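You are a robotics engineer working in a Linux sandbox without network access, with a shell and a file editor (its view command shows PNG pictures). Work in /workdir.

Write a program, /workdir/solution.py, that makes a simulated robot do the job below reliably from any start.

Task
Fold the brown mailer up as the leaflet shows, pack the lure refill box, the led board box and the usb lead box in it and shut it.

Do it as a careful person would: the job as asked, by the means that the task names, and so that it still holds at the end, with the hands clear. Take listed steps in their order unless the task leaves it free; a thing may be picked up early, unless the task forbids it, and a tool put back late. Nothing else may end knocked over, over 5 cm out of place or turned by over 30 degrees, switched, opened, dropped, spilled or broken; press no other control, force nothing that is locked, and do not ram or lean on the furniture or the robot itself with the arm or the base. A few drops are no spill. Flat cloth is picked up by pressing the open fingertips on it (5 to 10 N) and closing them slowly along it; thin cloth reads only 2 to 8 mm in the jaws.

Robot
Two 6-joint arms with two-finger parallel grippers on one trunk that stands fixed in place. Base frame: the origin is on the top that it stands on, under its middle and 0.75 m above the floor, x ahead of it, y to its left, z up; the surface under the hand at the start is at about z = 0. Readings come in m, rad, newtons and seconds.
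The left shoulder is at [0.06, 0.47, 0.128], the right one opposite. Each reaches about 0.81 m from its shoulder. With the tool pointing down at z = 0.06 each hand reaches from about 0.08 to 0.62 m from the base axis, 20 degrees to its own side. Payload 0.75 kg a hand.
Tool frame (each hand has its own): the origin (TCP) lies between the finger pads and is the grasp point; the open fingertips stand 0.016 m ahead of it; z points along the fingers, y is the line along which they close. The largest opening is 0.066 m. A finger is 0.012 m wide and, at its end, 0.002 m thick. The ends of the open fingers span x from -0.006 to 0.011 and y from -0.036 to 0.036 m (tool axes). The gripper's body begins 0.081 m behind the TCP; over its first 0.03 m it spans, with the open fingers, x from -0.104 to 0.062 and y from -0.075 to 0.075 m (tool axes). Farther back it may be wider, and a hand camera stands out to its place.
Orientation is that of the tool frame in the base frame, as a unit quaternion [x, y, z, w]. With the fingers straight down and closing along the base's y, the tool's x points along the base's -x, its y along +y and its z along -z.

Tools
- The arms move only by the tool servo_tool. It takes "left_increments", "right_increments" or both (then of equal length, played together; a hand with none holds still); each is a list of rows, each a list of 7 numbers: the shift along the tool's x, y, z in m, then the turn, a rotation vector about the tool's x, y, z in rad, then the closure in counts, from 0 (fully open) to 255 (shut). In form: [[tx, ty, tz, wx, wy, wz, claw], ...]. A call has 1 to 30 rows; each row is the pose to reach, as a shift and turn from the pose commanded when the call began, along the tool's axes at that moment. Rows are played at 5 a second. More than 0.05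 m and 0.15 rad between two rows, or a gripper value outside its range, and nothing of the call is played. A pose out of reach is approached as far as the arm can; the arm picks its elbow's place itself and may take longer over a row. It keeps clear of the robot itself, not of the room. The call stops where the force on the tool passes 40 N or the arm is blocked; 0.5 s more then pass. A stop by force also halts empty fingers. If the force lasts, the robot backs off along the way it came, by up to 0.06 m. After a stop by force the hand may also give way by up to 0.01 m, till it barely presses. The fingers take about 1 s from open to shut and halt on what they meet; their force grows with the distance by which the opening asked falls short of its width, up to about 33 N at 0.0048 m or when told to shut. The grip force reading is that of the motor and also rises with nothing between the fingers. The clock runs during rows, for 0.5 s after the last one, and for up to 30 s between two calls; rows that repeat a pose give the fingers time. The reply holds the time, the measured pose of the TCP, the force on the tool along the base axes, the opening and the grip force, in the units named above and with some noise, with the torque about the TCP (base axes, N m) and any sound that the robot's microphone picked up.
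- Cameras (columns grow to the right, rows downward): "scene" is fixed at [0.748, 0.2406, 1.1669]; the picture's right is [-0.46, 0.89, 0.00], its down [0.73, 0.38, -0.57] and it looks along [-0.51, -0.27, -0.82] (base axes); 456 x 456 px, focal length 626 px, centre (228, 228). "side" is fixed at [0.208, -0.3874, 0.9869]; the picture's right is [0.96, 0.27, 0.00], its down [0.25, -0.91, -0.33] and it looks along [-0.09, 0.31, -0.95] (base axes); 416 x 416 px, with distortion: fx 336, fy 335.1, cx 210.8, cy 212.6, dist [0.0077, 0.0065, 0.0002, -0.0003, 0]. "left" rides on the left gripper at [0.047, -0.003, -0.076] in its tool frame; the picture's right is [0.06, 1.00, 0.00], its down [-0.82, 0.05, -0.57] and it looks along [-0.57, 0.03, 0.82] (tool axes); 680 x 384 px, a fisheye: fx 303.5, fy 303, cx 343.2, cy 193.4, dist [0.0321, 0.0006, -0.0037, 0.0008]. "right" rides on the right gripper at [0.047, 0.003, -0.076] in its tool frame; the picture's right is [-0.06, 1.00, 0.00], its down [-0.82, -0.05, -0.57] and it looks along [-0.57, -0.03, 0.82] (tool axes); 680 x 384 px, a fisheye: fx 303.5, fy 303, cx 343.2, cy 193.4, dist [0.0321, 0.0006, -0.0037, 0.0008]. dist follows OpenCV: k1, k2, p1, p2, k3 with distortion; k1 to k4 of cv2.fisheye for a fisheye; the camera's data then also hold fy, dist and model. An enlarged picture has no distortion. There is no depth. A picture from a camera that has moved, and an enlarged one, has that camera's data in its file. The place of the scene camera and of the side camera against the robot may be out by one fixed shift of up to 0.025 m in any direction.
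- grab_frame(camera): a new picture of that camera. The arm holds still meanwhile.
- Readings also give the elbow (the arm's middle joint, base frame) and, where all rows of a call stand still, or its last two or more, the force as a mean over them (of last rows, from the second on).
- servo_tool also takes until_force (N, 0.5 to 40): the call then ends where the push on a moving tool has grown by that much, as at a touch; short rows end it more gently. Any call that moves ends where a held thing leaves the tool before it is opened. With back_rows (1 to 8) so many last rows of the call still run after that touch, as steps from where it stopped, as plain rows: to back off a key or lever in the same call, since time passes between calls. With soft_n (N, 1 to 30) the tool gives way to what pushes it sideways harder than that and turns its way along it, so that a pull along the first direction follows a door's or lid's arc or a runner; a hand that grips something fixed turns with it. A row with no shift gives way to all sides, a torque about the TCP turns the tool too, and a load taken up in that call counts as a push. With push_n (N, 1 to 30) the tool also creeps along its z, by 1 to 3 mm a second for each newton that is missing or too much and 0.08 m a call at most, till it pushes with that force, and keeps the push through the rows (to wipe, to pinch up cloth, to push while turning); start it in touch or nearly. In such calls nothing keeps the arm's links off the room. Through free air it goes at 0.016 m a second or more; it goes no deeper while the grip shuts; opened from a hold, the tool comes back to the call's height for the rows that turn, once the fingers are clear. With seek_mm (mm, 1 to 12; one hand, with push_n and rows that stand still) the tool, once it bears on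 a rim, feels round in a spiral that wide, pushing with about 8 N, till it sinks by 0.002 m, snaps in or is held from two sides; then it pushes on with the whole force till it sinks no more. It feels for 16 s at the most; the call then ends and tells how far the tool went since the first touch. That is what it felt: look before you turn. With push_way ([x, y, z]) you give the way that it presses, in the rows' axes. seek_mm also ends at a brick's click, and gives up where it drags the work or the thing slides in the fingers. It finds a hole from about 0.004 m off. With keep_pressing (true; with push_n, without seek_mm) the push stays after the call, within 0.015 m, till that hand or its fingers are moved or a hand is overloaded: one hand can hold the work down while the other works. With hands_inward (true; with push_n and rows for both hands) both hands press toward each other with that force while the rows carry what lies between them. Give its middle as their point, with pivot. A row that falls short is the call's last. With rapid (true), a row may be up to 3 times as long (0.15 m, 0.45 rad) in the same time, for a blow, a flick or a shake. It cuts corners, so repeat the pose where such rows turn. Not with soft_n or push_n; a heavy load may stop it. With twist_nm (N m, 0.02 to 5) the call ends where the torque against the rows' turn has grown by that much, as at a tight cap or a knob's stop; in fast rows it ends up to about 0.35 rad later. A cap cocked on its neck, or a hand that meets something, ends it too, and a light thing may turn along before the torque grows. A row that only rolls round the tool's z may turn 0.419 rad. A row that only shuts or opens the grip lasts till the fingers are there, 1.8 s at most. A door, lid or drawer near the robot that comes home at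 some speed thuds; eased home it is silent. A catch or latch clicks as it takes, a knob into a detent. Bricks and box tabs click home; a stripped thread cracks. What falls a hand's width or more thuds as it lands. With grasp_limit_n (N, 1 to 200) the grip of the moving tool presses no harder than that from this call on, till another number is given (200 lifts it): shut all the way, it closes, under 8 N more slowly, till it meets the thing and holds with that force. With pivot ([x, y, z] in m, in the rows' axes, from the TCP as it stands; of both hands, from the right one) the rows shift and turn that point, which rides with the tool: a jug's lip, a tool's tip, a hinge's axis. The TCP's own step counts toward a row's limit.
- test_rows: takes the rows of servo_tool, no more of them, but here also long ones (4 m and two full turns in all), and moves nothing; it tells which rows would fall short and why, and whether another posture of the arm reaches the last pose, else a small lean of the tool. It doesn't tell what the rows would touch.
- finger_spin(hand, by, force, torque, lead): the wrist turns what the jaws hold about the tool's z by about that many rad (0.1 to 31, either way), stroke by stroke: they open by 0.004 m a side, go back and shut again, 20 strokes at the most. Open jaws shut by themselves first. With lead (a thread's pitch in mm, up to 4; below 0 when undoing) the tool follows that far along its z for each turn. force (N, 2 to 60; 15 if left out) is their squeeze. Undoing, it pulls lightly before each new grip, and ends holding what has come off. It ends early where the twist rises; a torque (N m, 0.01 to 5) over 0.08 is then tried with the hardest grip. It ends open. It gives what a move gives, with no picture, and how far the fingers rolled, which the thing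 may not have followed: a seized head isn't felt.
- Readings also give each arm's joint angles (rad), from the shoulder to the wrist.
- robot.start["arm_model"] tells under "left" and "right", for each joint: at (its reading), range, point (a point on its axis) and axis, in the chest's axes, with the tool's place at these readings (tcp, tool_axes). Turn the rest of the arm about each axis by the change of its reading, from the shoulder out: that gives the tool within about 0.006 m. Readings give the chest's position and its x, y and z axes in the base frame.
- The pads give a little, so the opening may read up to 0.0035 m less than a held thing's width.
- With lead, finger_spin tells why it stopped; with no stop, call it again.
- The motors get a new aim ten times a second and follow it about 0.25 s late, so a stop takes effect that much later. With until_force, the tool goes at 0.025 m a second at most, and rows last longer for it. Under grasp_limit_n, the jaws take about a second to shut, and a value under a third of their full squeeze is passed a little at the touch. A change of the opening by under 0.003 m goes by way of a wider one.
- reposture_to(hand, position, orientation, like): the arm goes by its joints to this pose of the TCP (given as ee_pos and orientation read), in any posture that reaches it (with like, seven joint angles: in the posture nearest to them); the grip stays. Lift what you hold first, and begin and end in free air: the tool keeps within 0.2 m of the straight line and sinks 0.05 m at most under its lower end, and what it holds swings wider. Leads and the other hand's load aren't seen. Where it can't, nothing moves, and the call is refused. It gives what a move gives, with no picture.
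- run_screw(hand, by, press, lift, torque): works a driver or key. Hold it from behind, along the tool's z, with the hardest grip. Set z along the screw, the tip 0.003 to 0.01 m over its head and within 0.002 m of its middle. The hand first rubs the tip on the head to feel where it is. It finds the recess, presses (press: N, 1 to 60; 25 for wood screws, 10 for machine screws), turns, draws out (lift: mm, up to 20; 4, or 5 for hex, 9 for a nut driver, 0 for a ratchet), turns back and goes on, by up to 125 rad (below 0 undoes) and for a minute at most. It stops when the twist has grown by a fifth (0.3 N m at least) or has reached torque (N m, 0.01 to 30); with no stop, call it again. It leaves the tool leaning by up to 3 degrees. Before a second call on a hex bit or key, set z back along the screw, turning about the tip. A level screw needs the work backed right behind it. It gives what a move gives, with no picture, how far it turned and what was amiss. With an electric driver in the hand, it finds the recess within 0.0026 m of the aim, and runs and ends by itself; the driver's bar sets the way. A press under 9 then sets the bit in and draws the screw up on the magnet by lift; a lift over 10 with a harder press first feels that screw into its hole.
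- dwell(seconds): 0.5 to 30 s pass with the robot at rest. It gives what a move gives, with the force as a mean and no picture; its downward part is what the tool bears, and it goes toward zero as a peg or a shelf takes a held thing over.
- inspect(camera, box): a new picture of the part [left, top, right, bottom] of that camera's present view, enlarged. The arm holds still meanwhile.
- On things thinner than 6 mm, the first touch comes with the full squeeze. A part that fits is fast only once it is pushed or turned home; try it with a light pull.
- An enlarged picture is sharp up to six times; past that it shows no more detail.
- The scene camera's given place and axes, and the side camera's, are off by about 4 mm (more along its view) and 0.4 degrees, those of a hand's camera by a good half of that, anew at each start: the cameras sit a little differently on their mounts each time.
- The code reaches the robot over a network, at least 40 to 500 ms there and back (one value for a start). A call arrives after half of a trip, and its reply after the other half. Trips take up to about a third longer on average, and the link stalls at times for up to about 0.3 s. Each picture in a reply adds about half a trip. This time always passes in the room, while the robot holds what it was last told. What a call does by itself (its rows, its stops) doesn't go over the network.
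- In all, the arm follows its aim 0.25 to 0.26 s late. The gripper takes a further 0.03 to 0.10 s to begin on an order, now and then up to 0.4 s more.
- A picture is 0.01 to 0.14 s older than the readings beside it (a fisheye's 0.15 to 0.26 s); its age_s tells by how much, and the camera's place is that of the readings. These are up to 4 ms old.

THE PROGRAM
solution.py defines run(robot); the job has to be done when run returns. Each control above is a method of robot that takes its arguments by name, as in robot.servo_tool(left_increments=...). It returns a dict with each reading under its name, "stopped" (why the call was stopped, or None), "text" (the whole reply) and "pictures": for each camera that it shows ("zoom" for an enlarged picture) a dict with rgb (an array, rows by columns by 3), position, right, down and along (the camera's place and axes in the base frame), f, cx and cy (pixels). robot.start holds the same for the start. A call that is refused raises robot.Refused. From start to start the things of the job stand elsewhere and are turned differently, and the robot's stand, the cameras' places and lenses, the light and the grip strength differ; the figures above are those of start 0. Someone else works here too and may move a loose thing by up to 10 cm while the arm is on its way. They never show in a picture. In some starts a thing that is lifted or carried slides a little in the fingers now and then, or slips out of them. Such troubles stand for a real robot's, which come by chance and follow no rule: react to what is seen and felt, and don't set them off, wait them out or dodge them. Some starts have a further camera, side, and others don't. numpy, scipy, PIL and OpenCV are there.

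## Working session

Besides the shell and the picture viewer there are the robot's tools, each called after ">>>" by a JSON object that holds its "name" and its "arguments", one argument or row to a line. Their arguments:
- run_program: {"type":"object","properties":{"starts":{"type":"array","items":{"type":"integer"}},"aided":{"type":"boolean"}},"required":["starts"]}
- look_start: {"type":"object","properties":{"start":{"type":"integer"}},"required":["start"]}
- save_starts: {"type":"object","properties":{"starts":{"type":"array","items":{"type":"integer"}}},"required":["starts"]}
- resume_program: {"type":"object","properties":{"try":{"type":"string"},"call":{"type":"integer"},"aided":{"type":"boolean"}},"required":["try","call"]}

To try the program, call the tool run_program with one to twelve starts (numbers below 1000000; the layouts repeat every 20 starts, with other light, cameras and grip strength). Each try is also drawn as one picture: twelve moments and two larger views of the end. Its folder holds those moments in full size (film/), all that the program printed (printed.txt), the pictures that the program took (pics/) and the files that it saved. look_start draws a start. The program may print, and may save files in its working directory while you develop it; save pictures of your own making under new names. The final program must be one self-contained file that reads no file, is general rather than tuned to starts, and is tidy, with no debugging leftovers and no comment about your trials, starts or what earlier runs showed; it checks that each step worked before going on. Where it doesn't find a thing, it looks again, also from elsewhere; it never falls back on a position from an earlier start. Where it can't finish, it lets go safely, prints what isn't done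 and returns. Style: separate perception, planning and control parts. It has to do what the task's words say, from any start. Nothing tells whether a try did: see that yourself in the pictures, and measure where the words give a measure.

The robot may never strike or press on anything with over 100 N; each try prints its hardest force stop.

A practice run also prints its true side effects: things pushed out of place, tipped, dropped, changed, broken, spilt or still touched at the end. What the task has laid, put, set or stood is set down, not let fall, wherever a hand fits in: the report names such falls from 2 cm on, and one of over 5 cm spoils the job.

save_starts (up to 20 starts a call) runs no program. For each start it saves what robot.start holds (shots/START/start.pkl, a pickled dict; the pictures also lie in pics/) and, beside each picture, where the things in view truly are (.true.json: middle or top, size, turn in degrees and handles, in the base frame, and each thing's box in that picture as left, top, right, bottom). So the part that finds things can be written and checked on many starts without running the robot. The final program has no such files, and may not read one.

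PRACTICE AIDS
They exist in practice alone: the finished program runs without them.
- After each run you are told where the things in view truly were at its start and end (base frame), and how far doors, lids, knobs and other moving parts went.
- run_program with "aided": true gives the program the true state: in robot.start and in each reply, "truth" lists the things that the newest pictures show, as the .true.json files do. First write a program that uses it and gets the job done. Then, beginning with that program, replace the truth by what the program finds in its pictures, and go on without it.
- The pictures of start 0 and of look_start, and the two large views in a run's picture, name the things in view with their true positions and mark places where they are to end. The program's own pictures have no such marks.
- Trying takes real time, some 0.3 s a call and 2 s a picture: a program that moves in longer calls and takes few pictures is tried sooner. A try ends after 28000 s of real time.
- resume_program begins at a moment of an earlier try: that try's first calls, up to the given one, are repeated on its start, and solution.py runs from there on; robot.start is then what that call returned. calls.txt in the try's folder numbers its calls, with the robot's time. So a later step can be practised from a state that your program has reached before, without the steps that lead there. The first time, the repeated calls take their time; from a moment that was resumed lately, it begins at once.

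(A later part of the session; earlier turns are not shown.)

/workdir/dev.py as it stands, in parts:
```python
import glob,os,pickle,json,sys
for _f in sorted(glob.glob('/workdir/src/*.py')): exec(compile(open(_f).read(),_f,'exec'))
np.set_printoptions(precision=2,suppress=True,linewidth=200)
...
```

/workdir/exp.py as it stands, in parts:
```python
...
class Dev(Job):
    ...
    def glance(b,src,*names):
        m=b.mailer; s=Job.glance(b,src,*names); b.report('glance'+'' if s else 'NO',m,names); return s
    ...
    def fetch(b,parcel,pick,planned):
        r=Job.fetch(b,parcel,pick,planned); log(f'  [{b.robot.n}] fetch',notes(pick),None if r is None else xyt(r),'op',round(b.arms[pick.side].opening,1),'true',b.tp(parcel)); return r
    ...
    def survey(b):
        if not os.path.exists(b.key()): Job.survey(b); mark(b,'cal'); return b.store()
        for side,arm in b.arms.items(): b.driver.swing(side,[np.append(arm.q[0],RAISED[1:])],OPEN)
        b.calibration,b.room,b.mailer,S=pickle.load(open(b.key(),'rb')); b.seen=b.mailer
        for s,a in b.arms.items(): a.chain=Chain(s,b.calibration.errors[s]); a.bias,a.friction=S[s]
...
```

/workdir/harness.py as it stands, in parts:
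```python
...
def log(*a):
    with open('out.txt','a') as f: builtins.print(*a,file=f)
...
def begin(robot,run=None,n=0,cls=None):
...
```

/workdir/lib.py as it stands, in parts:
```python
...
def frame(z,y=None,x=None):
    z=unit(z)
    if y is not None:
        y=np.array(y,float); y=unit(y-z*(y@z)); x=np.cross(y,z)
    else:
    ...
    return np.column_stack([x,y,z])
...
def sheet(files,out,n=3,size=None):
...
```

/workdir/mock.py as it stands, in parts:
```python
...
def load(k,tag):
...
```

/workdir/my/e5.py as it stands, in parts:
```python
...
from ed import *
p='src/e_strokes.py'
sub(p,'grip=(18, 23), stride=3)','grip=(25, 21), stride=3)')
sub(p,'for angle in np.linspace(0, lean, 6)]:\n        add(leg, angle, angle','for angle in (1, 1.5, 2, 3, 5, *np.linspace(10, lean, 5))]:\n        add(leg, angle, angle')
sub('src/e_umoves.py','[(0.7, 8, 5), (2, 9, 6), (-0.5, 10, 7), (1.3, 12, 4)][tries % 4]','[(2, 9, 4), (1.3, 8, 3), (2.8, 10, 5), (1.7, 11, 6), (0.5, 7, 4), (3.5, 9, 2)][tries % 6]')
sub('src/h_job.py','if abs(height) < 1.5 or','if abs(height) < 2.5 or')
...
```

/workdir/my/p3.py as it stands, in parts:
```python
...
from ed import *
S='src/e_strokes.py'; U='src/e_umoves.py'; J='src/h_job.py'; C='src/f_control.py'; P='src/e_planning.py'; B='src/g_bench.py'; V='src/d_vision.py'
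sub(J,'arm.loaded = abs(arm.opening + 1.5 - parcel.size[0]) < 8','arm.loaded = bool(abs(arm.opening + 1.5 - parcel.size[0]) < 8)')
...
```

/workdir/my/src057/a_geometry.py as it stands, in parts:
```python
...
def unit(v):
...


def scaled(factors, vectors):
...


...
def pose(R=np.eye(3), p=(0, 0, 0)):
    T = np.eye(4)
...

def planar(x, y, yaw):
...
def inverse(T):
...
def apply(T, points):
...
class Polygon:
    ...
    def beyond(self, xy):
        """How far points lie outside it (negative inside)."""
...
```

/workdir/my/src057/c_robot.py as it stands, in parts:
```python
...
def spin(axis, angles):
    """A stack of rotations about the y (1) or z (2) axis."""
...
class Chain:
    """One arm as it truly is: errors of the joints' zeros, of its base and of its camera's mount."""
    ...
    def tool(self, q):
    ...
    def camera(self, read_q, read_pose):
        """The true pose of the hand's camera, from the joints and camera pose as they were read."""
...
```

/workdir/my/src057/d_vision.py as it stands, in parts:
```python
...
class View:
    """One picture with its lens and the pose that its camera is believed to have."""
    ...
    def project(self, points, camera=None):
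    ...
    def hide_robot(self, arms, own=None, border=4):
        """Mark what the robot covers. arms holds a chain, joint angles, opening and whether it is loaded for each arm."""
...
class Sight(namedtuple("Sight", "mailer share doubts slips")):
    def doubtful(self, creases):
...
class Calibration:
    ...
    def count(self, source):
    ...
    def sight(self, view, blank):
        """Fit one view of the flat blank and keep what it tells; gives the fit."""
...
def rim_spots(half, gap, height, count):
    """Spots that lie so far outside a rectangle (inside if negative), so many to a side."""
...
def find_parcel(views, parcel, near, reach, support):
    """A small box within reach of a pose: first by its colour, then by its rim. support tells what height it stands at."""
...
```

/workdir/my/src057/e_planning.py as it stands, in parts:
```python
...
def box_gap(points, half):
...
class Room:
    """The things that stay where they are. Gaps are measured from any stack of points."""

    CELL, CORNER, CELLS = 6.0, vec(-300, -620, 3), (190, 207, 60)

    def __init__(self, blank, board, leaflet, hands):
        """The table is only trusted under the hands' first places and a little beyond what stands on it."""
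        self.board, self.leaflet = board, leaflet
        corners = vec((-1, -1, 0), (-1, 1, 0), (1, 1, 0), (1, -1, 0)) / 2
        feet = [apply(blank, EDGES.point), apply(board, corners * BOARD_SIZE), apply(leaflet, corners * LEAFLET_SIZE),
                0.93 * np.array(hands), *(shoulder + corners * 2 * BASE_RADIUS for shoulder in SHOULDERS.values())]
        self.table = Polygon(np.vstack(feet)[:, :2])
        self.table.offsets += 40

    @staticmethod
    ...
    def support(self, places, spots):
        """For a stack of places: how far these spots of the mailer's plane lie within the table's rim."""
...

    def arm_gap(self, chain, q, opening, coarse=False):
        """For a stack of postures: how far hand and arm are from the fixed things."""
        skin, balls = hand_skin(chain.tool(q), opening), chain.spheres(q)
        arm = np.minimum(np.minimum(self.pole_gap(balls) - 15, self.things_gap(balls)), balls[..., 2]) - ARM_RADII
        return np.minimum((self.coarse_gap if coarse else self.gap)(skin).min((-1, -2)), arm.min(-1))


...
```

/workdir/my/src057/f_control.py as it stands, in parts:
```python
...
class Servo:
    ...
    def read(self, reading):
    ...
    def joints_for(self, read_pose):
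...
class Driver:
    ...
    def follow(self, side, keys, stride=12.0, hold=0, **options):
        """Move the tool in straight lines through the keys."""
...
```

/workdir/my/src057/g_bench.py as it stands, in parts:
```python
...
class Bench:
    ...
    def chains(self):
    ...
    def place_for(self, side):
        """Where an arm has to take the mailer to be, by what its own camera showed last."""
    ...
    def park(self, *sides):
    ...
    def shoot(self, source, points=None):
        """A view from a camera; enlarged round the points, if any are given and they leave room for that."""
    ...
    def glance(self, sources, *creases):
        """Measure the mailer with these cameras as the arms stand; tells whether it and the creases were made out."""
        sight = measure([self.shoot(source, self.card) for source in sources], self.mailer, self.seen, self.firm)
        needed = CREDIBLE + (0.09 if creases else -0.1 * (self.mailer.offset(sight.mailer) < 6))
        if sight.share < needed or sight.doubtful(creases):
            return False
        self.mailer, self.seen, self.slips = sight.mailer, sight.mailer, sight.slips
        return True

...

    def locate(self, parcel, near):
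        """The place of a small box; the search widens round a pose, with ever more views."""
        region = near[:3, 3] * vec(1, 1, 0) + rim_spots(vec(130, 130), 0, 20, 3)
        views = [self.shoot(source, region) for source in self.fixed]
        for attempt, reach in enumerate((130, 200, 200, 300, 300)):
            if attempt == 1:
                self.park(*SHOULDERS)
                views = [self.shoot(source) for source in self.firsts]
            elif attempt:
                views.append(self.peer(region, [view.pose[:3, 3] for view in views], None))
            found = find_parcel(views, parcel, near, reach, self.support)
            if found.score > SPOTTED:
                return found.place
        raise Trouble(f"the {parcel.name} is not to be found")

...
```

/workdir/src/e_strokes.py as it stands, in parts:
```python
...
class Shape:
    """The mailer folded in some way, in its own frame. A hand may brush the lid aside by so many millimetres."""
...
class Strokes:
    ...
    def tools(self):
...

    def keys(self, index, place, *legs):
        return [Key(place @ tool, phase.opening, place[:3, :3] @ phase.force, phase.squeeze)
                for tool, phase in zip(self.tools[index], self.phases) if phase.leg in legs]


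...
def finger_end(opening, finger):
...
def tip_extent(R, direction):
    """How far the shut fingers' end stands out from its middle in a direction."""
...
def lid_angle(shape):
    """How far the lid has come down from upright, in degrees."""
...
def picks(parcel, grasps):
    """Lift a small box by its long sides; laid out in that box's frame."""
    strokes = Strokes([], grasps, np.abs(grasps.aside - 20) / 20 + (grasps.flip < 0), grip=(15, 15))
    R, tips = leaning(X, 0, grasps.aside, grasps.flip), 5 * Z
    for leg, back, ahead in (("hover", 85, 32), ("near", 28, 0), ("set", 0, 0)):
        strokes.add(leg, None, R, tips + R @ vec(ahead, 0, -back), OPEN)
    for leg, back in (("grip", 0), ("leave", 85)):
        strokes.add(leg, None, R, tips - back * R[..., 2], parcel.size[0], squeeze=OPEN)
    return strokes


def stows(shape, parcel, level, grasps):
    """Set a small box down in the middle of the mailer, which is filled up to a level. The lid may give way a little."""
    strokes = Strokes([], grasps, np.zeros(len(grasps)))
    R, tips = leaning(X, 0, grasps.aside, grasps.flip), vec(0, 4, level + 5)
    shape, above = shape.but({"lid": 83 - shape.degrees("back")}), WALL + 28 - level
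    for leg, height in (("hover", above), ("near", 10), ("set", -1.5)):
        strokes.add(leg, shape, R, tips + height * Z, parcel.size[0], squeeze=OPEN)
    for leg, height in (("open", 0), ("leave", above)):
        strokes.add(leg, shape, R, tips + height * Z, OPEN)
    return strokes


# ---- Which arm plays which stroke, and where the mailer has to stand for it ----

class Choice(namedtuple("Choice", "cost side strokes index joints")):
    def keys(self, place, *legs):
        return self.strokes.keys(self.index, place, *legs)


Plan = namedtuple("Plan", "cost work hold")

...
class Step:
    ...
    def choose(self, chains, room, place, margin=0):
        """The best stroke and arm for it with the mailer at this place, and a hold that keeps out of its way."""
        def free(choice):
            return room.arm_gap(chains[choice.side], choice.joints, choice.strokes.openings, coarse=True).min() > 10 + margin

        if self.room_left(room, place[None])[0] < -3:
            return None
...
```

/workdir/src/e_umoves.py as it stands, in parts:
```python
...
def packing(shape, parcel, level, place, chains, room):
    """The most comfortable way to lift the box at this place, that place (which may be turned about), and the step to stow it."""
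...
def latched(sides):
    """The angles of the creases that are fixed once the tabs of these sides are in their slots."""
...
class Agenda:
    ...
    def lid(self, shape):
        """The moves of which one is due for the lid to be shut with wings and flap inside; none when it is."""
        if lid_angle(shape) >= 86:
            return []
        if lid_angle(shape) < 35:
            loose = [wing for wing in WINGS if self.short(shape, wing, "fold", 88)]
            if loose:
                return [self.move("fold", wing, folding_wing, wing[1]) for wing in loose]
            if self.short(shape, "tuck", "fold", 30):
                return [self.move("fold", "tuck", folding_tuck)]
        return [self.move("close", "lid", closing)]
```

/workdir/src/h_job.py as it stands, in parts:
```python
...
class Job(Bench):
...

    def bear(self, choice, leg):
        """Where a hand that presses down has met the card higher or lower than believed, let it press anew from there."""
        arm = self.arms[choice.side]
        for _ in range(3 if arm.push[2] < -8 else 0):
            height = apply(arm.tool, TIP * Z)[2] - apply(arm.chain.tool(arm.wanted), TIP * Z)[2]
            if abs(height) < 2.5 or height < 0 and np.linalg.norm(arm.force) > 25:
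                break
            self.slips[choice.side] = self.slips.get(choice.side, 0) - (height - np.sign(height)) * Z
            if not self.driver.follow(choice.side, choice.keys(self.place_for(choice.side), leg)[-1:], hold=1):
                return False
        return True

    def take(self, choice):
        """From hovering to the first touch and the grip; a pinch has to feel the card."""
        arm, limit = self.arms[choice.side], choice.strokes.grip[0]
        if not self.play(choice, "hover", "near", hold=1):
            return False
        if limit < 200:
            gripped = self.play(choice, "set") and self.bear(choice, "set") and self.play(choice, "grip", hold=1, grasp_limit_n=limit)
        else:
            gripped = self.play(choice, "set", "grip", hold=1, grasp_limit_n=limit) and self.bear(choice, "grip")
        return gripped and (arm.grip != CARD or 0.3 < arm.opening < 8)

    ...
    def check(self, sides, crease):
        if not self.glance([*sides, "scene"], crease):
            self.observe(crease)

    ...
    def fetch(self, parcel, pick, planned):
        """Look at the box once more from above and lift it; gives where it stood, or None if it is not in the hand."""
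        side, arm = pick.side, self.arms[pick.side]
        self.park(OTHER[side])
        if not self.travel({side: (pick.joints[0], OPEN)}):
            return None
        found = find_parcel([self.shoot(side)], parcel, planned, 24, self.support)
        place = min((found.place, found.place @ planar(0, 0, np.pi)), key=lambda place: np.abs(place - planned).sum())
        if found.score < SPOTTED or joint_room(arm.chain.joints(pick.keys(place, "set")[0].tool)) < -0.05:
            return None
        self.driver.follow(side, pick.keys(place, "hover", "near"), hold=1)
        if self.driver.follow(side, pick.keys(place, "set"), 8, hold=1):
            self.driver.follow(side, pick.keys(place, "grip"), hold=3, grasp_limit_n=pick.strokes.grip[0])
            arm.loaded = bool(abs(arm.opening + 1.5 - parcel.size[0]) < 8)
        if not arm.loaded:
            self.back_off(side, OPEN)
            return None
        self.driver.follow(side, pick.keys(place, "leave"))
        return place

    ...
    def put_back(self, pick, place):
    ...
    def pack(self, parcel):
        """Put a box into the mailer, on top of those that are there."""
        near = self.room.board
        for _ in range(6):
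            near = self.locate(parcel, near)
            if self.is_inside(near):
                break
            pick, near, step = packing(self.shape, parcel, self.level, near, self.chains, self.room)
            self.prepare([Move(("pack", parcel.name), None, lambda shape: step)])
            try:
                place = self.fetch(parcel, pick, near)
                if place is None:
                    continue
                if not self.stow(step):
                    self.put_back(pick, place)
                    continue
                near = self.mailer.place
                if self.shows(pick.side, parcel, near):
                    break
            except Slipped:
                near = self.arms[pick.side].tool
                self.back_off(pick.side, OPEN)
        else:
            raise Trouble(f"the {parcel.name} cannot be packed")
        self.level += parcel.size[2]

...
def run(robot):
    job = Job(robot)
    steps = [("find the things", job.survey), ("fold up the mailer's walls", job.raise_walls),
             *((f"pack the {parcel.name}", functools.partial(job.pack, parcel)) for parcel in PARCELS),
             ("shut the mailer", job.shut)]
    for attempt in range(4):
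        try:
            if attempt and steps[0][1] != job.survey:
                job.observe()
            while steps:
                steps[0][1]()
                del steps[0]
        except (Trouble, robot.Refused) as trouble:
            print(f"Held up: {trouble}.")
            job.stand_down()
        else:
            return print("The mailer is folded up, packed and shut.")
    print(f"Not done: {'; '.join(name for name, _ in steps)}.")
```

View /workdir/my/g.png

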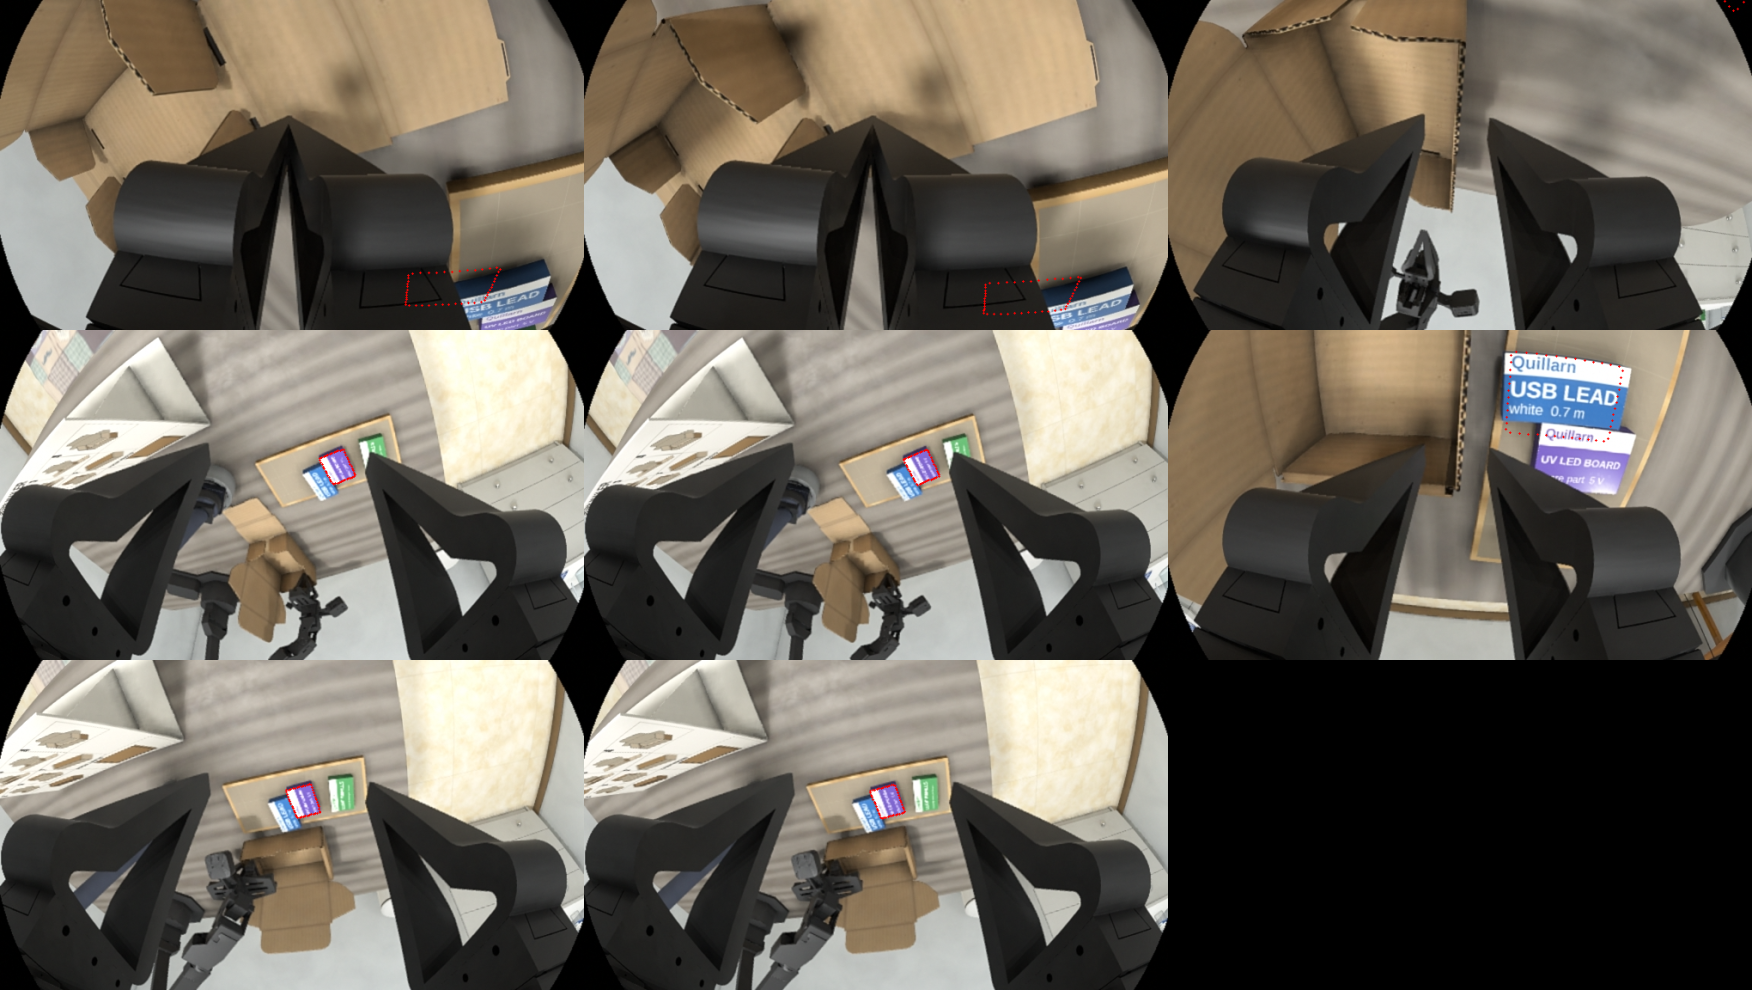

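```bash
cd /workdir && python3 - <<'E'
import sys; sys.path.insert(0,'/workdir')
from exp import *
P=builtins.print
for s in (21,26,27,29,30,32,33,34,35,37):
    last={}
    for f in sorted(glob.glob(f'runs/057_start{s}/o*.pkl'),key=lambda f:int(os.path.basename(f)[1:-4])):
        View.__setstate__=lambda v,d:None
        tr=pickle.load(open(f,'rb'))[-1]
        for n in [p.name for p in PARCELS]+['spares board']:
            if n in tr:
                c=vec(*tr[n]['centre'])*1000
                if n in last and 3<np.linalg.norm(c-last[n])<110: P(s,os.path.basename(f),n,last[n],c,tr[n]['yaw'])
                last[n]=c
E
W=170 ./lg 057 29 "locate" | grep -v "anchor" | head -40; for s in 21 29 32 37; do grep -A12 "plan ('close" runs/057_start$s/out.txt | grep "glance\|seen\|NO" | cut -c1-150; done
```

```text
21 o71.pkl lure refill box [415. -66.  20.] [413. -63.  20.] 1.0
21 o71.pkl led board box [407.  21.  20.] [406.  24.  20.] 5.0
21 o110.pkl spares board [407.  21.   6.] [406.  25.   6.] 5.0
21 o298.pkl lure refill box [ 210. -117.  101.] [ 210. -120.   11.] 174.0
21 o304.pkl lure refill box [ 210. -120.   11.] [194. -64.  11.] -155.0
21 o329.pkl led board box [183. -61.  96.] [192. -62.  27.] -156.0
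21 o335.pkl usb lead box [191. -62.  95.] [190. -64.  44.] -155.0
21 o365.pkl lure refill box [151.  54.  11.] [167.  40.  11.] 123.0
21 o365.pkl led board box [148.  55.  27.] [170.  42.  27.] 123.0
21 o365.pkl usb lead box [148.  53.  44.] [167.  43.  44.] 123.0
21 o436.pkl lure refill box [  90. -160.   11.] [  84. -165.   11.] 44.0
21 o436.pkl led board box [  93. -162.   27.] [  86. -167.   27.] 44.0
21 o436.pkl usb lead box [  93. -159.   44.] [  87. -164.   44.] 44.0
27 o79.pkl led board box [228. 125.  20.] [237. 134.  20.] 135.0
27 o79.pkl usb lead box [161.  68.  21.] [220.  86.  21.] 137.0
27 o366.pkl lure refill box [283. -27.  93.] [286. -32.  11.] -46.0
27 o366.pkl led board box [237. 134.  20.] [210. 110.  20.] 143.0
27 o366.pkl usb lead box [220.  86.  21.] [197.  60.  21.] 143.0
27 o420.pkl led board box [210. 110.  20.] [181.  75.  20.] 148.0
27 o420.pkl usb lead box [197.  60.  21.] [172.  26.  21.] 148.0
29 o403.pkl lure refill box [ 265. -399.   20.] [ 252. -371.   20.] 10.0
29 o403.pkl led board box [ 244. -313.   20.] [ 240. -308.   20.] 16.0
29 o427.pkl lure refill box [330. -36. 100.] [328. -37.  11.] -13.0
29 o435.pkl led board box [327. -34. 100.] [329. -36.  27.] -13.0
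29 o441.pkl lure refill box [328. -37.  11.] [309.   4.  11.] -43.0
29 o441.pkl led board box [329. -36.  27.] [310.   4.  27.] -43.0
29 o462.pkl usb lead box [317.   3.  97.] [311.   3.  44.] -44.0
29 o489.pkl lure refill box [308.   4.  11.] [308.  -2.  11.] 39.0
29 o489.pkl led board box [309.   5.  27.] [307.  -1.  27.] 39.0
29 o489.pkl usb lead box [311.   3.  44.] [309.   0.  44.] 39.0
29 o547.pkl lure refill box [306.  -3.  11.] [312.   5.  11.] 40.0
29 o547.pkl led board box [305.  -2.  27.] [312.   4.  27.] 39.0
29 o547.pkl usb lead box [307.  -1.  44.] [315.   6.  44.] 38.0
30 o369.pkl lure refill box [ 169. -103.  100.] [ 174. -104.   11.] 59.0
30 o384.pkl led board box [ 173. -103.   95.] [ 173. -106.   27.] -121.0
30 o392.pkl usb lead box [ 172. -105.   97.] [ 172. -106.   44.] -122.0
30 o416.pkl lure refill box [ 170. -105.   11.] [ 171. -145.   11.] -41.0
30 o416.pkl led board box [ 170. -107.   27.] [ 170. -144.   27.] 138.0
30 o416.pkl usb lead box [ 169. -106.   44.] [ 171. -143.   44.] 138.0
30 o471.pkl lure refill box [ 173. -145.   11.] [ 191. -146.   11.] -111.0
30 o471.pkl led board box [ 172. -144.   27.] [ 192. -144.   27.] 69.0
30 o471.pkl usb lead box [ 173. -143.   44.] [ 193. -145.   44.] 68.0
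30 o486.pkl lure refill box [ 191. -146.   11.] [ 189. -151.   11.] -110.0
30 o486.pkl led board box [ 192. -144.   27.] [ 190. -149.   27.] 69.0
30 o486.pkl usb lead box [ 193. -145.   44.] [ 191. -149.   44.] 69.0
32 o360.pkl lure refill box [246.  30. 103.] [245.  29.  11.] -29.0
32 o375.pkl led board box [246.  30. 102.] [246.  27.  27.] -29.0
32 o383.pkl usb lead box [248.  26.  93.] [246.  26.  44.] -29.0
32 o394.pkl lure refill box [245.  29.  11.] [242.  28.  11.] -28.0
32 o394.pkl led board box [246.  27.  27.] [243.  26.  27.] -28.0
32 o394.pkl usb lead box [246.  26.  44.] [243.  25.  44.] -28.0
32 o403.pkl lure refill box [242.  28.  11.] [261. -19.  11.] 42.0
32 o403.pkl led board box [243.  26.  27.] [264. -19.  27.] 42.0
32 o403.pkl usb lead box [243.  25.  44.] [264. -19.  44.] 42.0
32 o457.pkl lure refill box [260. -20.  11.] [267. -12.  11.] 41.0
32 o457.pkl led board box [262. -19.  27.] [270. -12.  27.] 41.0
32 o457.pkl usb lead box [263. -20.  44.] [270. -13.  44.] 41.0
37 o364.pkl lure refill box [298.   0.  91.] [297.   4.  11.] 148.0
37 o393.pkl led board box [297.   1. 100.] [295.   3.  27.] 148.0
37 o402.pkl usb lead box [299.   0.  97.] [295.   3.  44.] -32.0
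37 o413.pkl lure refill box [297.   4.  11.] [301.  -4.  11.] 145.0
37 o413.pkl led board box [294.   3.  27.] [299.  -5.  27.] 144.0
37 o413.pkl usb lead box [295.   3.  44.] [300.  -5.  44.] -35.0
37 o449.pkl lure refill box [302.  -5.  11.] [278.  30.  11.] -145.0
37 o449.pkl led board box [300.  -6.  27.] [278.  28.  27.] -146.0
37 o449.pkl usb lead box [300.  -6.  44.] [279.  28.  44.] 35.0
37 o507.pkl lure refill box [278.  30.  11.] [285.  38.  11.] -144.0
37 o507.pkl led board box [278.  28.  27.] [286.  36.  27.] -145.0
37 o507.pkl usb lead box [279.  28.  44.] [286.  36.  44.] 36.0
  locate lure refill box [ 263.1 -402.4  100.3] 12.0 calls 2 true [265.0, -399.0, 20.0, 10, 'age', 0]
 slide R:alo=40,asi=0,fli=1 [371.5 -21.3  86.3] -> [331.5 -41.3  76.3] 3
  [346] glance sh0.81 mv [-0.1 -0.4  0.2]
[348] set+grip r tip [-41.3 -57.6  43.6] err [ 0.4 -0.8 -0.3] F [ 2. -2. -0.] op 2.4
  [352] glance sh0.83 mv [ 0.4 -2.2 -0.3] FW~1
 plan ('pack', 'lure refill box') 0.02 R:asi=20,fli=1 3s
   TEXT 356 ['stopped in row 5 (right hand): the force on the tool passed its limit at 46 N (the readings are from after the stop); the commanded pose is now the measured
  [357] fetch R:asi=20,fli=1 None op 65.7 true [252.0, -371.0, 20.0, 10, 'age', 0]
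  locate lure refill box [ 250.  -374.3  101.1] 12.0 calls 2 true [252.0, -371.0, 20.0, 10, 'age', 0]
 plan ('pack', 'lure refill box') 0.02 R:asi=20,fli=1 0s
   TEXT 364 ['stopped in row 5 (right hand): the force on the tool passed its limit at 46 N (the readings are from after the stop); the commanded pose is now the measured
  [365] fetch R:asi=20,fli=1 None op 65.7 true [252.0, -371.0, 20.0, 10, 'age', 0]
  locate lure refill box [ 249.9 -374.4  101.5] 12.0 calls 2 true [252.0, -371.0, 20.0, 10, 'age', 0]
 plan ('pack', 'lure refill box') 0.02 R:asi=20,fli=1 0s
   TEXT 372 ['stopped in row 5 (right hand): the force on the tool passed its limit at 43 N (the readings are from after the stop); the commanded pose is now the measured
  [373] fetch R:asi=20,fli=1 None op 65.5 true [252.0, -371.0, 20.0, 10, 'age', 0]
  locate lure refill box [ 249.9 -374.5  101.5] 12.0 calls 2 true [252.0, -371.0, 20.0, 10, 'age', 0]
 plan ('pack', 'lure refill box') 0.02 R:asi=20,fli=1 0s
   TEXT 380 ['stopped in row 5 (right hand): the force on the tool passed its limit at 49 N (the readings are from after the stop); the commanded pose is now the measured
  [381] fetch R:asi=20,fli=1 None op 65.7 true [252.0, -371.0, 20.0, 10, 'age', 0]
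  locate lure refill box [ 249.8 -374.   102. ] 12.0 calls 2 true [252.0, -371.0, 20.0, 10, 'age', 0]
 plan ('pack', 'lure refill box') 0.02 R:asi=20,fli=1 0s
   TEXT 388 ['stopped in row 5 (right hand): the force on the tool passed its limit at 51 N (the readings are from after the stop); the commanded pose is now the measured
  [389] fetch R:asi=20,fli=1 None op 65.1 true [252.0, -371.0, 20.0, 10, 'age', 0]
  locate lure refill box [ 249.2 -374.7   98.8] 12.0 calls 2 true [252.0, -371.0, 20.0, 10, 'age', 0]
 plan ('pack', 'lure refill box') 0.02 R:asi=20,fli=1 0s
   TEXT 396 ['stopped in row 5 (right hand): the force on the tool passed its limit at 49 N (the readings are from after the stop); the commanded pose is now the measured
  [397] fetch R:asi=20,fli=1 None op 65.1 true [252.0, -371.0, 20.0, 10, 'age', 0]
Held up: the lure refill box cannot be packed.
  [403] seen sh0.87 mv [-0.4  1.4  0.1]
  locate lure refill box [ 250.  -374.4   99.3] 12.0 calls 2 true [252.0, -371.0, 20.0, 10, 'age', 0]
 plan ('pack', 'lure refill box') 0.02 R:asi=20,fli=1 0s
  [411] fetch R:asi=20,fli=1 [ 249.9 -375.8   99.6] op 44.7 true [282.0, -366.0, 101.0, 10, 'age', 0]
  [413] glance sh0.90 mv [-0.6 -0.5  0.2]
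[414] down r tip [-0.8  4.2  6.2] err [-0.8  1.6  0.3] F [-1. -3. 16.] op 45.2
    snap 416 | BW=88 FW=89 LBE=90 LFE=90 LIW=98 LOW=90 LWT=81 RBE=90 RFE=90 RIW=99 ROW=90 RWT=80 | [333, -37, 2] 76 t0
  shows 0.99 [-1.5  5.2  1.5] true [328.0, -37.0, 11.0, -13, 'age', 0]
== lure refill box call 417 t=939 cpu=81 @15:27:48 | BW=88 FW=89 LBE=90 LFE=90 LIW=98 LOW=90 LWT=81 RBE=90 RFE=90 RIW=99 ROW=90 RWT=80 | [333, -37, 2] 76 t0
  locate led board box [ 238.9 -311.4  106. ] 12.0 calls 2 true [240.0, -308.0, 20.0, 16, 'age', 0]
 plan ('pack', 'led board box') 0.01 R:asi=20,fli=1 0s
  [425] glance sh0.81 mv [ 1.  -0.7 -0.1]
  [436] glance sh0.87 mv [-0.5 -8.6  0.8] BAD L=87/91 TF=98/88 L~1 TF~32 LLW~15 RLW~15
  [442] seen sh0.88 mv [ 0.2 -0.7  0. ] BAD TF=98/88 L~0
  [536] glance sh0.83 mv [ 0.9 -0.3  0. ] BAD LLW=23/93
  [547] glance sh0.89 mv [  2.  -10.3  -0.1] BAD TF=146/88 L~1 TF~14 LLW~78 RLW~15
  [553] seen sh0.83 mv [ 0.2  0.  -0. ] L~0
  [446] glance sh0.82 mv [ 1.4 -0.3  0.1] BAD LLW=24/95
  [457] glance sh0.82 mv [ 0.  -9.9 -0.1] BAD TF=140/88 L~1 TF~16 LLW~79 RLW~16
  [463] seen sh0.82 mv [ 0.  -0.8  0.1] L~0 LLW~90
  [496] glance sh0.70 mv [2.6 1.1 0. ] BAD L=0/5 TF=49/43 RLW=96/101 l[0,-1,-4]
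  [507] glance sh0.80 mv [  0.6 -11.9   0.5] BAD L=87/91 TF=100/88 RLW=96/100 L~1 TF~31 LLW~15 RLW~15
  [513] seen sh0.86 mv [ 0.9 -1.1 -0.1] BAD RLW=96/100 L~0
```

```bash
cd /workdir && cat ed.py; cat > my/e58.py <<'E'
import sys; sys.path.insert(0,'/workdir')
def sub(f,a,b):
    p='/workdir/src/'+f+'.py'; s=open(p).read(); assert s.count(a)==1,(f,a,s.count(a)); open(p,'w').write(s.replace(a,b))
# presses only over the table
sub('e_strokes','''        def free(choice):
            return room.arm_gap(chains[choice.side], choice.joints, choice.strokes.openings, coarse=True).min() > 10 + margin
''','''        def free(choice):
            return (room.arm_gap(chains[choice.side], choice.joints, choice.strokes.openings, coarse=True).min() > 10 + margin
                    and room.bears(choice.strokes.pressed(choice.index, place), margin))
''')
sub('e_strokes','''    def keys(self, index, place, *legs):
''','''    def pressed(self, index, place):
        """Where the fingertips are while the hand presses down."""
        return [apply(place @ tool, finger_end(phase.opening, finger)) for tool, phase in zip(self.tools[index], self.phases)
                if phase.force[2] < -8 for finger in SIDES]

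    def keys(self, index, place, *legs):
''')
sub('e_planning','''        self.table.offsets += 40
''','''        self.table.offsets += self.OVERHANG
''')
sub('e_planning','''    CELL, CORNER, CELLS = 6.0, vec(-300, -620, 3), (190, 207, 60)
''','''    CELL, CORNER, CELLS = 6.0, vec(-300, -620, 3), (190, 207, 60)
    OVERHANG = 35
''')
sub('e_planning','''        """The table is only trusted under the hands' first places and a little beyond what stands on it."""''',
'''        """The table is only trusted under the hands' first places and under what stands on it; the mailer may hang over that a little."""''')
sub('e_planning','''    def arm_gap(self''','''    def bears(self, points, margin):
        """Whether the table is surely under all these points."""
        return all(self.table.beyond(point[:2]) < 5 - self.OVERHANG - margin for point in points)

    def arm_gap(self''')
# crash
sub('h_job','def bear(self, choice, leg):','def bear(self, choice, *legs):')
sub('h_job','choice.keys(self.place_for(choice.side), leg)[-1:]','choice.keys(self.place_for(choice.side), *legs)[-1:]')
sub('h_job','self.bear(choice, "grip")','self.bear(choice, "set", "grip")')
# second opinion
sub('g_bench','''        """Measure the mailer with these cameras as the arms stand; tells whether it and the creases were made out."""''',
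'''        """Measure the mailer with these cameras as the arms stand; tells whether it was made out, with these creases about as expected."""''')
sub('g_bench','''        if sight.share < needed or sight.doubtful(creases):
            return False
''','''        surprise = max((abs(sight.mailer.folds[name] - self.mailer.folds[name]) for name in creases), default=0)
        if sight.share < needed or sight.doubtful(creases) or surprise > rad(30):
            return False
''')
sub('h_job','''        if not self.glance([*sides, "scene"], crease):''','''        if crease == "lid" or not self.glance([*sides, "scene"], crease):''')
sub('e_umoves','''        if lid_angle(shape) >= 86:''','''        if lid_angle(shape) >= np.interp(self.tries["close", "lid"], (1, 4), (86, 81)):''')
# crowded boxes
sub('e_strokes','''    """Lift a small box by its long sides; laid out in that box's frame."""''','''    """Lift a small box by its long sides, or stand the fingertips on it to drag it; laid out in that box's frame."""''')
sub('e_strokes','''        strokes.add(leg, None, R, tips - back * R[..., 2], parcel.size[0], squeeze=OPEN)
    return strokes
''','''        strokes.add(leg, None, R, tips - back * R[..., 2], parcel.size[0], squeeze=OPEN)
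    for leg, height, push in (("over", 12, 0), ("press", 0, 9)):
        strokes.add(leg, None, R, scaled(parcel.size[2] + tip_extent(R, Z) + height, Z), 24, force=-push * Z)
    return strokes


def elbow_room(parcel, place, neighbours, support):
    """Where a box has to be dragged for the open fingers to fit between it and its neighbours; None if they do, or nowhere."""
    def gap(shift, spots):
        points = apply(place, spots + shift)
        return min((box_gap(apply(inverse(at), points)[:, :2], other.size[:2] / 2).min() for other, at in neighbours), default=np.inf)

    fingers, rim = vec(*((s * x, y, 0) for s in SIDES for x in (34, 40) for y in (-10, 10))), rim_spots(parcel.size[:2] / 2, 0, 0, 6)
    if gap(0, fingers) > 4:
        return None
    for reach in (20, 30, 45, 60):
        shifts = [shift for shift in reach * spin(2, rad(np.arange(0, 360, 15))) @ X
                  if min(gap(shift / 2, rim), gap(shift, rim)) > min(gap(0, rim), 2) - 2
                  and abs(support((place @ pose(p=shift + 12 * unit(shift)))[None])[0] - place[2, 3]) < 1]
        best = max(shifts, key=lambda shift: gap(shift, fingers), default=None)
        if best is not None and gap(best, fingers) > 14:
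            return place @ pose(p=best)
    return None
''')
sub('h_job','''        found = find_parcel([self.shoot(side)], parcel, planned, 24, self.support)
''','''        view = self.shoot(side)
        found = find_parcel([view], parcel, planned, 24, self.support)
''')
sub('h_job','''        self.driver.follow(side, pick.keys(place, "hover", "near"), hold=1)
''','''        free = elbow_room(parcel, place, self.neighbours(view, parcel, place), self.support)
        if free is not None:
            self.driver.follow(side, pick.keys(place, "over"), hold=1)
            self.driver.follow(side, pick.keys(place, "press") + pick.keys(free, "press"), 6, hold=1)
            self.driver.follow(side, pick.keys(free, "over") + pick.keys(free, "hover"))
            return None
        self.driver.follow(side, pick.keys(place, "hover", "near"), hold=1)
''')
sub('h_job','''        """Look at the box once more from above and lift it; gives where it stood, or None if it is not in the hand."""''',
'''        """Look at the box once more from above and lift it; gives where it stood, or None if it is not in the hand.

        A box that lies too close to another is only dragged clear.
        """''')
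sub('g_bench','''    def locate(self, parcel, near):''','''    def neighbours(self, view, parcel, place):
        """The boxes still to be packed after this one that show close to it, each with its place."""
        others = PARCELS[[other.name for other in PARCELS].index(parcel.name) + 1:]
        sought = [(other, find_parcel([view], other, place, 88, self.support)) for other in others]
        return [(other, found.place) for other, found in sought if found.score > 0.8 * SPOTTED]

    def locate(self, parcel, near):''')
sub('h_job','''        for _ in range(6):
            near = self.locate''','''        for _ in range(8):
            near = self.locate''')
sub('h_job','''        except (Trouble, robot.Refused) as trouble:''','''        except (Trouble, robot.Refused, ArithmeticError, ValueError, IndexError) as trouble:''')
E
python3 my/e58.py; cat > my/fp.py <<'E'
import sys,json; sys.path.insert(0,'/workdir')
from exp import *
P=builtins.print
ims=[]
for r,st,side,pa,near in (('runs/057_start27/',313,'left',1,(230,122)),('runs/057_start27/',313,'right',1,(182,70)),('runs/057_start29/',417,'right',0,(252,-375)),('runs/057_start29/',417,'right',1,(240,-310))):
  b,_=pickle.load(open(r+f'st/{st}.pkl','rb')); k=0
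  for f in sorted(glob.glob(r+f'pics/*_{side}.png')):
    d=json.load(open(f[:-3]+'json'))
    if np.linalg.norm(vec(*d['position'][:2])*1000-near)>130 or d['position'][2]>0.26 or int(os.path.basename(f)[:3])<360: continue
    d['rgb']=cv2.imread(f)[:,:,::-1]
    w=b.firsts[side]; mount=inverse(Chain(side).tool(w.read_q))@w.read_pose
    v=View(d,side); v.read_q=b.arms[side].joints_for(v.read_pose@inverse(mount)); v.pose=b.calibration.camera(v)
    ch=b.arms[side].chain
    v.hide_robot([(ch,v.read_q+ch.zeros,66,False)],side)
    fo=find_parcel([v],PARCELS[pa],planar(*near,0.8),24,b.support)
    if fo.score<0.5: continue
    k+=1
    if k>3: break
    t=time.time(); N=b.neighbours(v,PARCELS[pa],fo.place); fr=elbow_room(PARCELS[pa],fo.place,N,b.support)
    P(f,fo.score,xyt(fo.place),[(o.name,xyt(p)) for o,p in N],None if fr is None else xyt(inverse(fo.place)@fr),round(time.time()-t,1))
    im=v.rgb[:,:,::-1].astype(np.uint8).copy()
    for o,pl,c in [(PARCELS[pa],fo.place,(0,0,255))]+[(o,p,(0,255,255)) for o,p in N]+[(PARCELS[pa],fr,(0,255,0))]*(fr is not None):
      for p in v.project(apply(pl,rim_spots(o.size[:2]/2,0,16,12))): cv2.circle(im,tuple(int(x) for x in p),2,c,-1)
    ims.append(im)
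sheet(ims,n=3,H=280)
E
python3 my/fp.py
```

```text
def sub(p,a,b,n=1):
    s=open(p).read(); assert a in s,(p,a); open(p,'w').write(s.replace(a,b) if n==0 else s.replace(a,b,n))
def between(p,a,b,new):
    s=open(p).read(); i=s.index(a); j=s.index(b,i) if b else len(s); open(p,'w').write(s[:i]+new+s[j:])
runs/057_start27/pics/367_left.png 0.78287774 [238.9 129.2  45.2] [('usb lead box', array([222.3,  82.4,  49.8]))] [30. -0. -0.] 0.1
runs/057_start27/pics/375_left.png 0.6869061 [231.8 122.7  47.8] [('usb lead box', array([ 215.1,   74.7, -133. ]))] [30.  0. -0.] 0.1
runs/057_start27/pics/384_left.png 0.98621434 [233.2 125.1  48.3] [('usb lead box', array([213. ,  71.7,  50.3]))] [30.  0. -0.] 0.1
runs/057_start29/pics/404_right.png 0.99999994 [ 263.1 -404.    99.9] [('led board box', array([ 242. , -318.8,  102.5]))] None 0.2
runs/057_start29/pics/412_right.png 0.99999994 [ 249.3 -375.9   99.7] [('led board box', array([ 242.2, -318.5,  100.5]))] [-30.   0.   0.] 0.2
runs/057_start29/pics/420_right.png 0.99999994 [ 249.9 -375.9  100.4] [('led board box', array([ 242.5, -317.6,  101.9]))] [-30.   0.  -0.] 0.2
runs/057_start29/pics/404_right.png 0.55 [ 242.2 -319.   102.1] [('usb lead box', array([ 221.7, -232.5,  107.2]))] None 0.1
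runs/057_start29/pics/412_right.png 0.70324916 [ 242.  -318.5  100.5] [('usb lead box', array([ 221.4, -233.2,  106.4]))] None 0.1
runs/057_start29/pics/420_right.png 0.7444639 [ 242.5 -317.6  102.2] [('usb lead box', array([ 221.6, -233.2,  -73.6]))] None 0.1
```

View /workdir/my/g.png

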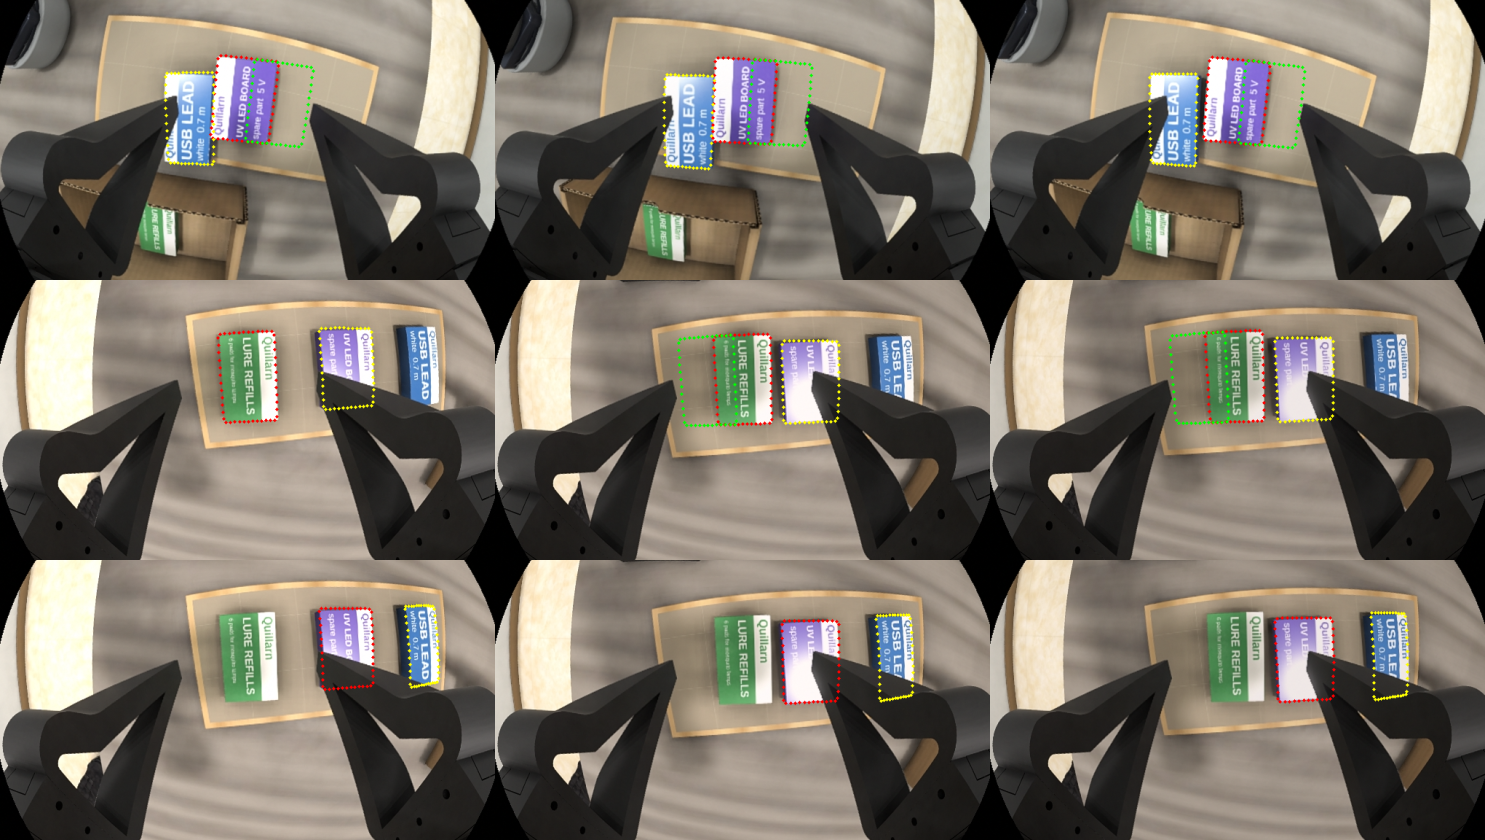

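```bash
cd /workdir && nproc; cat mock.py | head -70; cat > solution.py <<'E'
import sys; sys.path.insert(0,'/workdir')
from exp import *
@guarded
def run(robot):
    b=begin(robot,cls=Dev); b.snaps=set(); b.survey(); b.park(*SHOULDERS)
    pa=PARCELS[1]; real=dev.elbow_room
    sh=Shape({**b.mailer.folds,**latched(SIDES),'front':rad(90),'back':rad(90)})
    def wrong(parcel,place,N,support):
        x=apply(inverse(place),N[0][1][:3,3])[0]; return place@pose(p=np.sign(x)*42*X)
    def right(*a):
        r=real(*a); log('  room',None if r is None else xyt(inverse(a[1])@r)); return r
    near=b.room.board
    for k in range(4):
        dev.elbow_room=wrong if k==0 else right
        near=b.locate(pa,near)
        pick,near,step=packing(sh,pa,3,near,b.chains,b.room)
        pl=b.fetch(pa,pick,near)
        if pl is not None: b.put_back(pick,pl); break
    log('board',b.robot.truth['spares board']['centre'],b.room.board[:2,3])
E
(for k in 0 1 4 5 6 7; do (N=1 python3 mock.py $k > my/mock$k.txt 2>&1 &) ; done)
```

```text
2
"""offline: plan the whole job on ideal kinematics.  python3 mock.py 0 1 2"""
from exp import *
import exp,harness,sys
exp.log=harness.log=dev.print=log=builtins.print
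ROOMS={**pickle.load(open('my/rooms0.pkl','rb')),**pickle.load(open('my/rooms1.pkl','rb'))}
class FakeDriver(Driver):
    def __init__(s,robot):
        Driver.__init__(s,robot); s.t=0
    def play(s,side,rows,free=False,**o):
        a=s.arms[side]; c=a.commands(rows,o.get('rapid')); s.t+=.2*len(c)+.8; a.command=c[-1][1]
        if joint_room(np.array([r.q for r in rows])).min()<-.15: log('   OUT OF RANGE',side)
        a.aim=a.read_q=rows[-1].q; a.grip,a.push,a.squeeze=rows[-1][1:]; a.opening=a.grip; s.heard+='click click'; a.read_pose=a.command; return True
class R:
    n=0; Refused=KeyError
    def __init__(s,k): s.start=pickle.load(open(f'shots/{k}/start.pkl','rb'))
    def dwell(s,seconds): pass
    def grab_frame(s,camera): return s.start
    def inspect(s,camera,box): return {'pictures':{'zoom':s.start['pictures'][camera]}}
class Mock(Job):
    def __init__(b,k):
        Job.__init__(b,R(k)); b.driver=FakeDriver(b.robot); b.arms=b.driver.arms; T=truth_of(k); b.T=T
        b.mailer=b.seen=Mailer(tpose(T['brown mailer'])); b.room=Room(b.mailer.place,tpose(T['spares board']) if 'spares board' in T else ROOMS[k][0],ROOMS[k][1],b.first_hands); b.slid=0; b.costs=[]
        for s in SHOULDERS: b.driver.swing(s,[b.parked(s)],OPEN)
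    def glance(b,*a):
        if os.environ.get('S') and any(x.loaded for x in b.arms.values()): m=b.mailer; Job.glance(b,*a); b.mailer=m
        b.seen=b.mailer; b.driver.t+=1; return True
    def check(b,sides,crease):
        if os.environ.get('N'):
            r=b.noise; f={c:a+rad(r.normal(0,2)) for c,a in b.mailer.folds.items() if c==crease and c not in b.firm and .2<a and not(c=='lid')}
            b.mailer=b.mailer.moved(b.mailer.place@planar(*r.normal(0,(3,4,.025)))).folded(f)
        b.glance()
    noise=np.random.default_rng(int(os.environ.get('N',0)))
    def observe(b,*a): b.park(*SHOULDERS); b.seen=b.mailer
    def locate(b,p,near):
        if p.name in b.T: return pose(p=12*Z)@tpose(b.T[p.name])@planar(0,0,np.pi/2)
        return pose(p=12*Z)@b.room.board@planar(0,88*(PARCELS.index(p)-1),np.pi/2)
    def shoot(b,*a):
        if not os.environ.get('S'): return None
        v=Job.shoot(b,*a); return v
    def prepare(b,moves):
        t=time.process_time(); mv,p=Job.prepare(b,moves); b.costs.append(round(p.cost,1))
        if V: log(' plan',mv.name,round(p.cost,2),*[notes(c) for c in p[1:] if c],f'{time.process_time()-t:.0f}s t={b.driver.t:.0f}')
        return mv,p
    def slide(b,grip,places):
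        b.slid+=1
        if V: log(' slide',notes(grip),xyt(places[0]),'->',xyt(places[-1]),len(places))
        Job.slide(b,grip,places)
    def travel(b,goals,*a):
        t=time.process_time(); r=Job.travel(b,goals,*a)
        if not r and V: log('  no travel',list(goals),a,round(time.process_time()-t))
        return r
V=os.environ.get('V')
def fake_finder(): dev.find_parcel=lambda views,parcel,near,*a: Found(1,near)
def save(b,f):
    r=b.robot; b.robot=b.driver.robot=None; fs=b.firsts; b.firsts=None; pickle.dump(b.__dict__,open(f,'wb')); b.robot=b.driver.robot=r; b.firsts=fs
def load(k,tag):
    b=Mock(k); r,fs=b.robot,b.firsts; b.__dict__.update(pickle.load(open(f'my/m{k}{tag}.pkl','rb'))); b.robot=b.driver.robot=r; b.firsts=fs; return b
if __name__=='__main__':
  import mock
  for k in map(int,sys.argv[1:]):
    b=mock.Mock(k); t=time.process_time(); r='ok'
    fake_finder()
    try:
        b.work_off(b.agenda.walls); save(b,f'my/m{k}w.pkl'); b.costs.append(f'|{b.slid}|')
        for p in PARCELS: b.pack(p)
        b.costs.append(f'|{b.slid}|'); b.shut()
    except Trouble as e: r='TROUBLE '+str(e)+' | '+believed(b.mailer)
    save(b,f'my/m{k}.pkl')
    log(k,r,xyt(b.mailer.place),'slides',b.slid,f'sim {b.driver.t:.0f} cpu {time.process_time()-t:.0f}',*b.costs,flush=True)
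```

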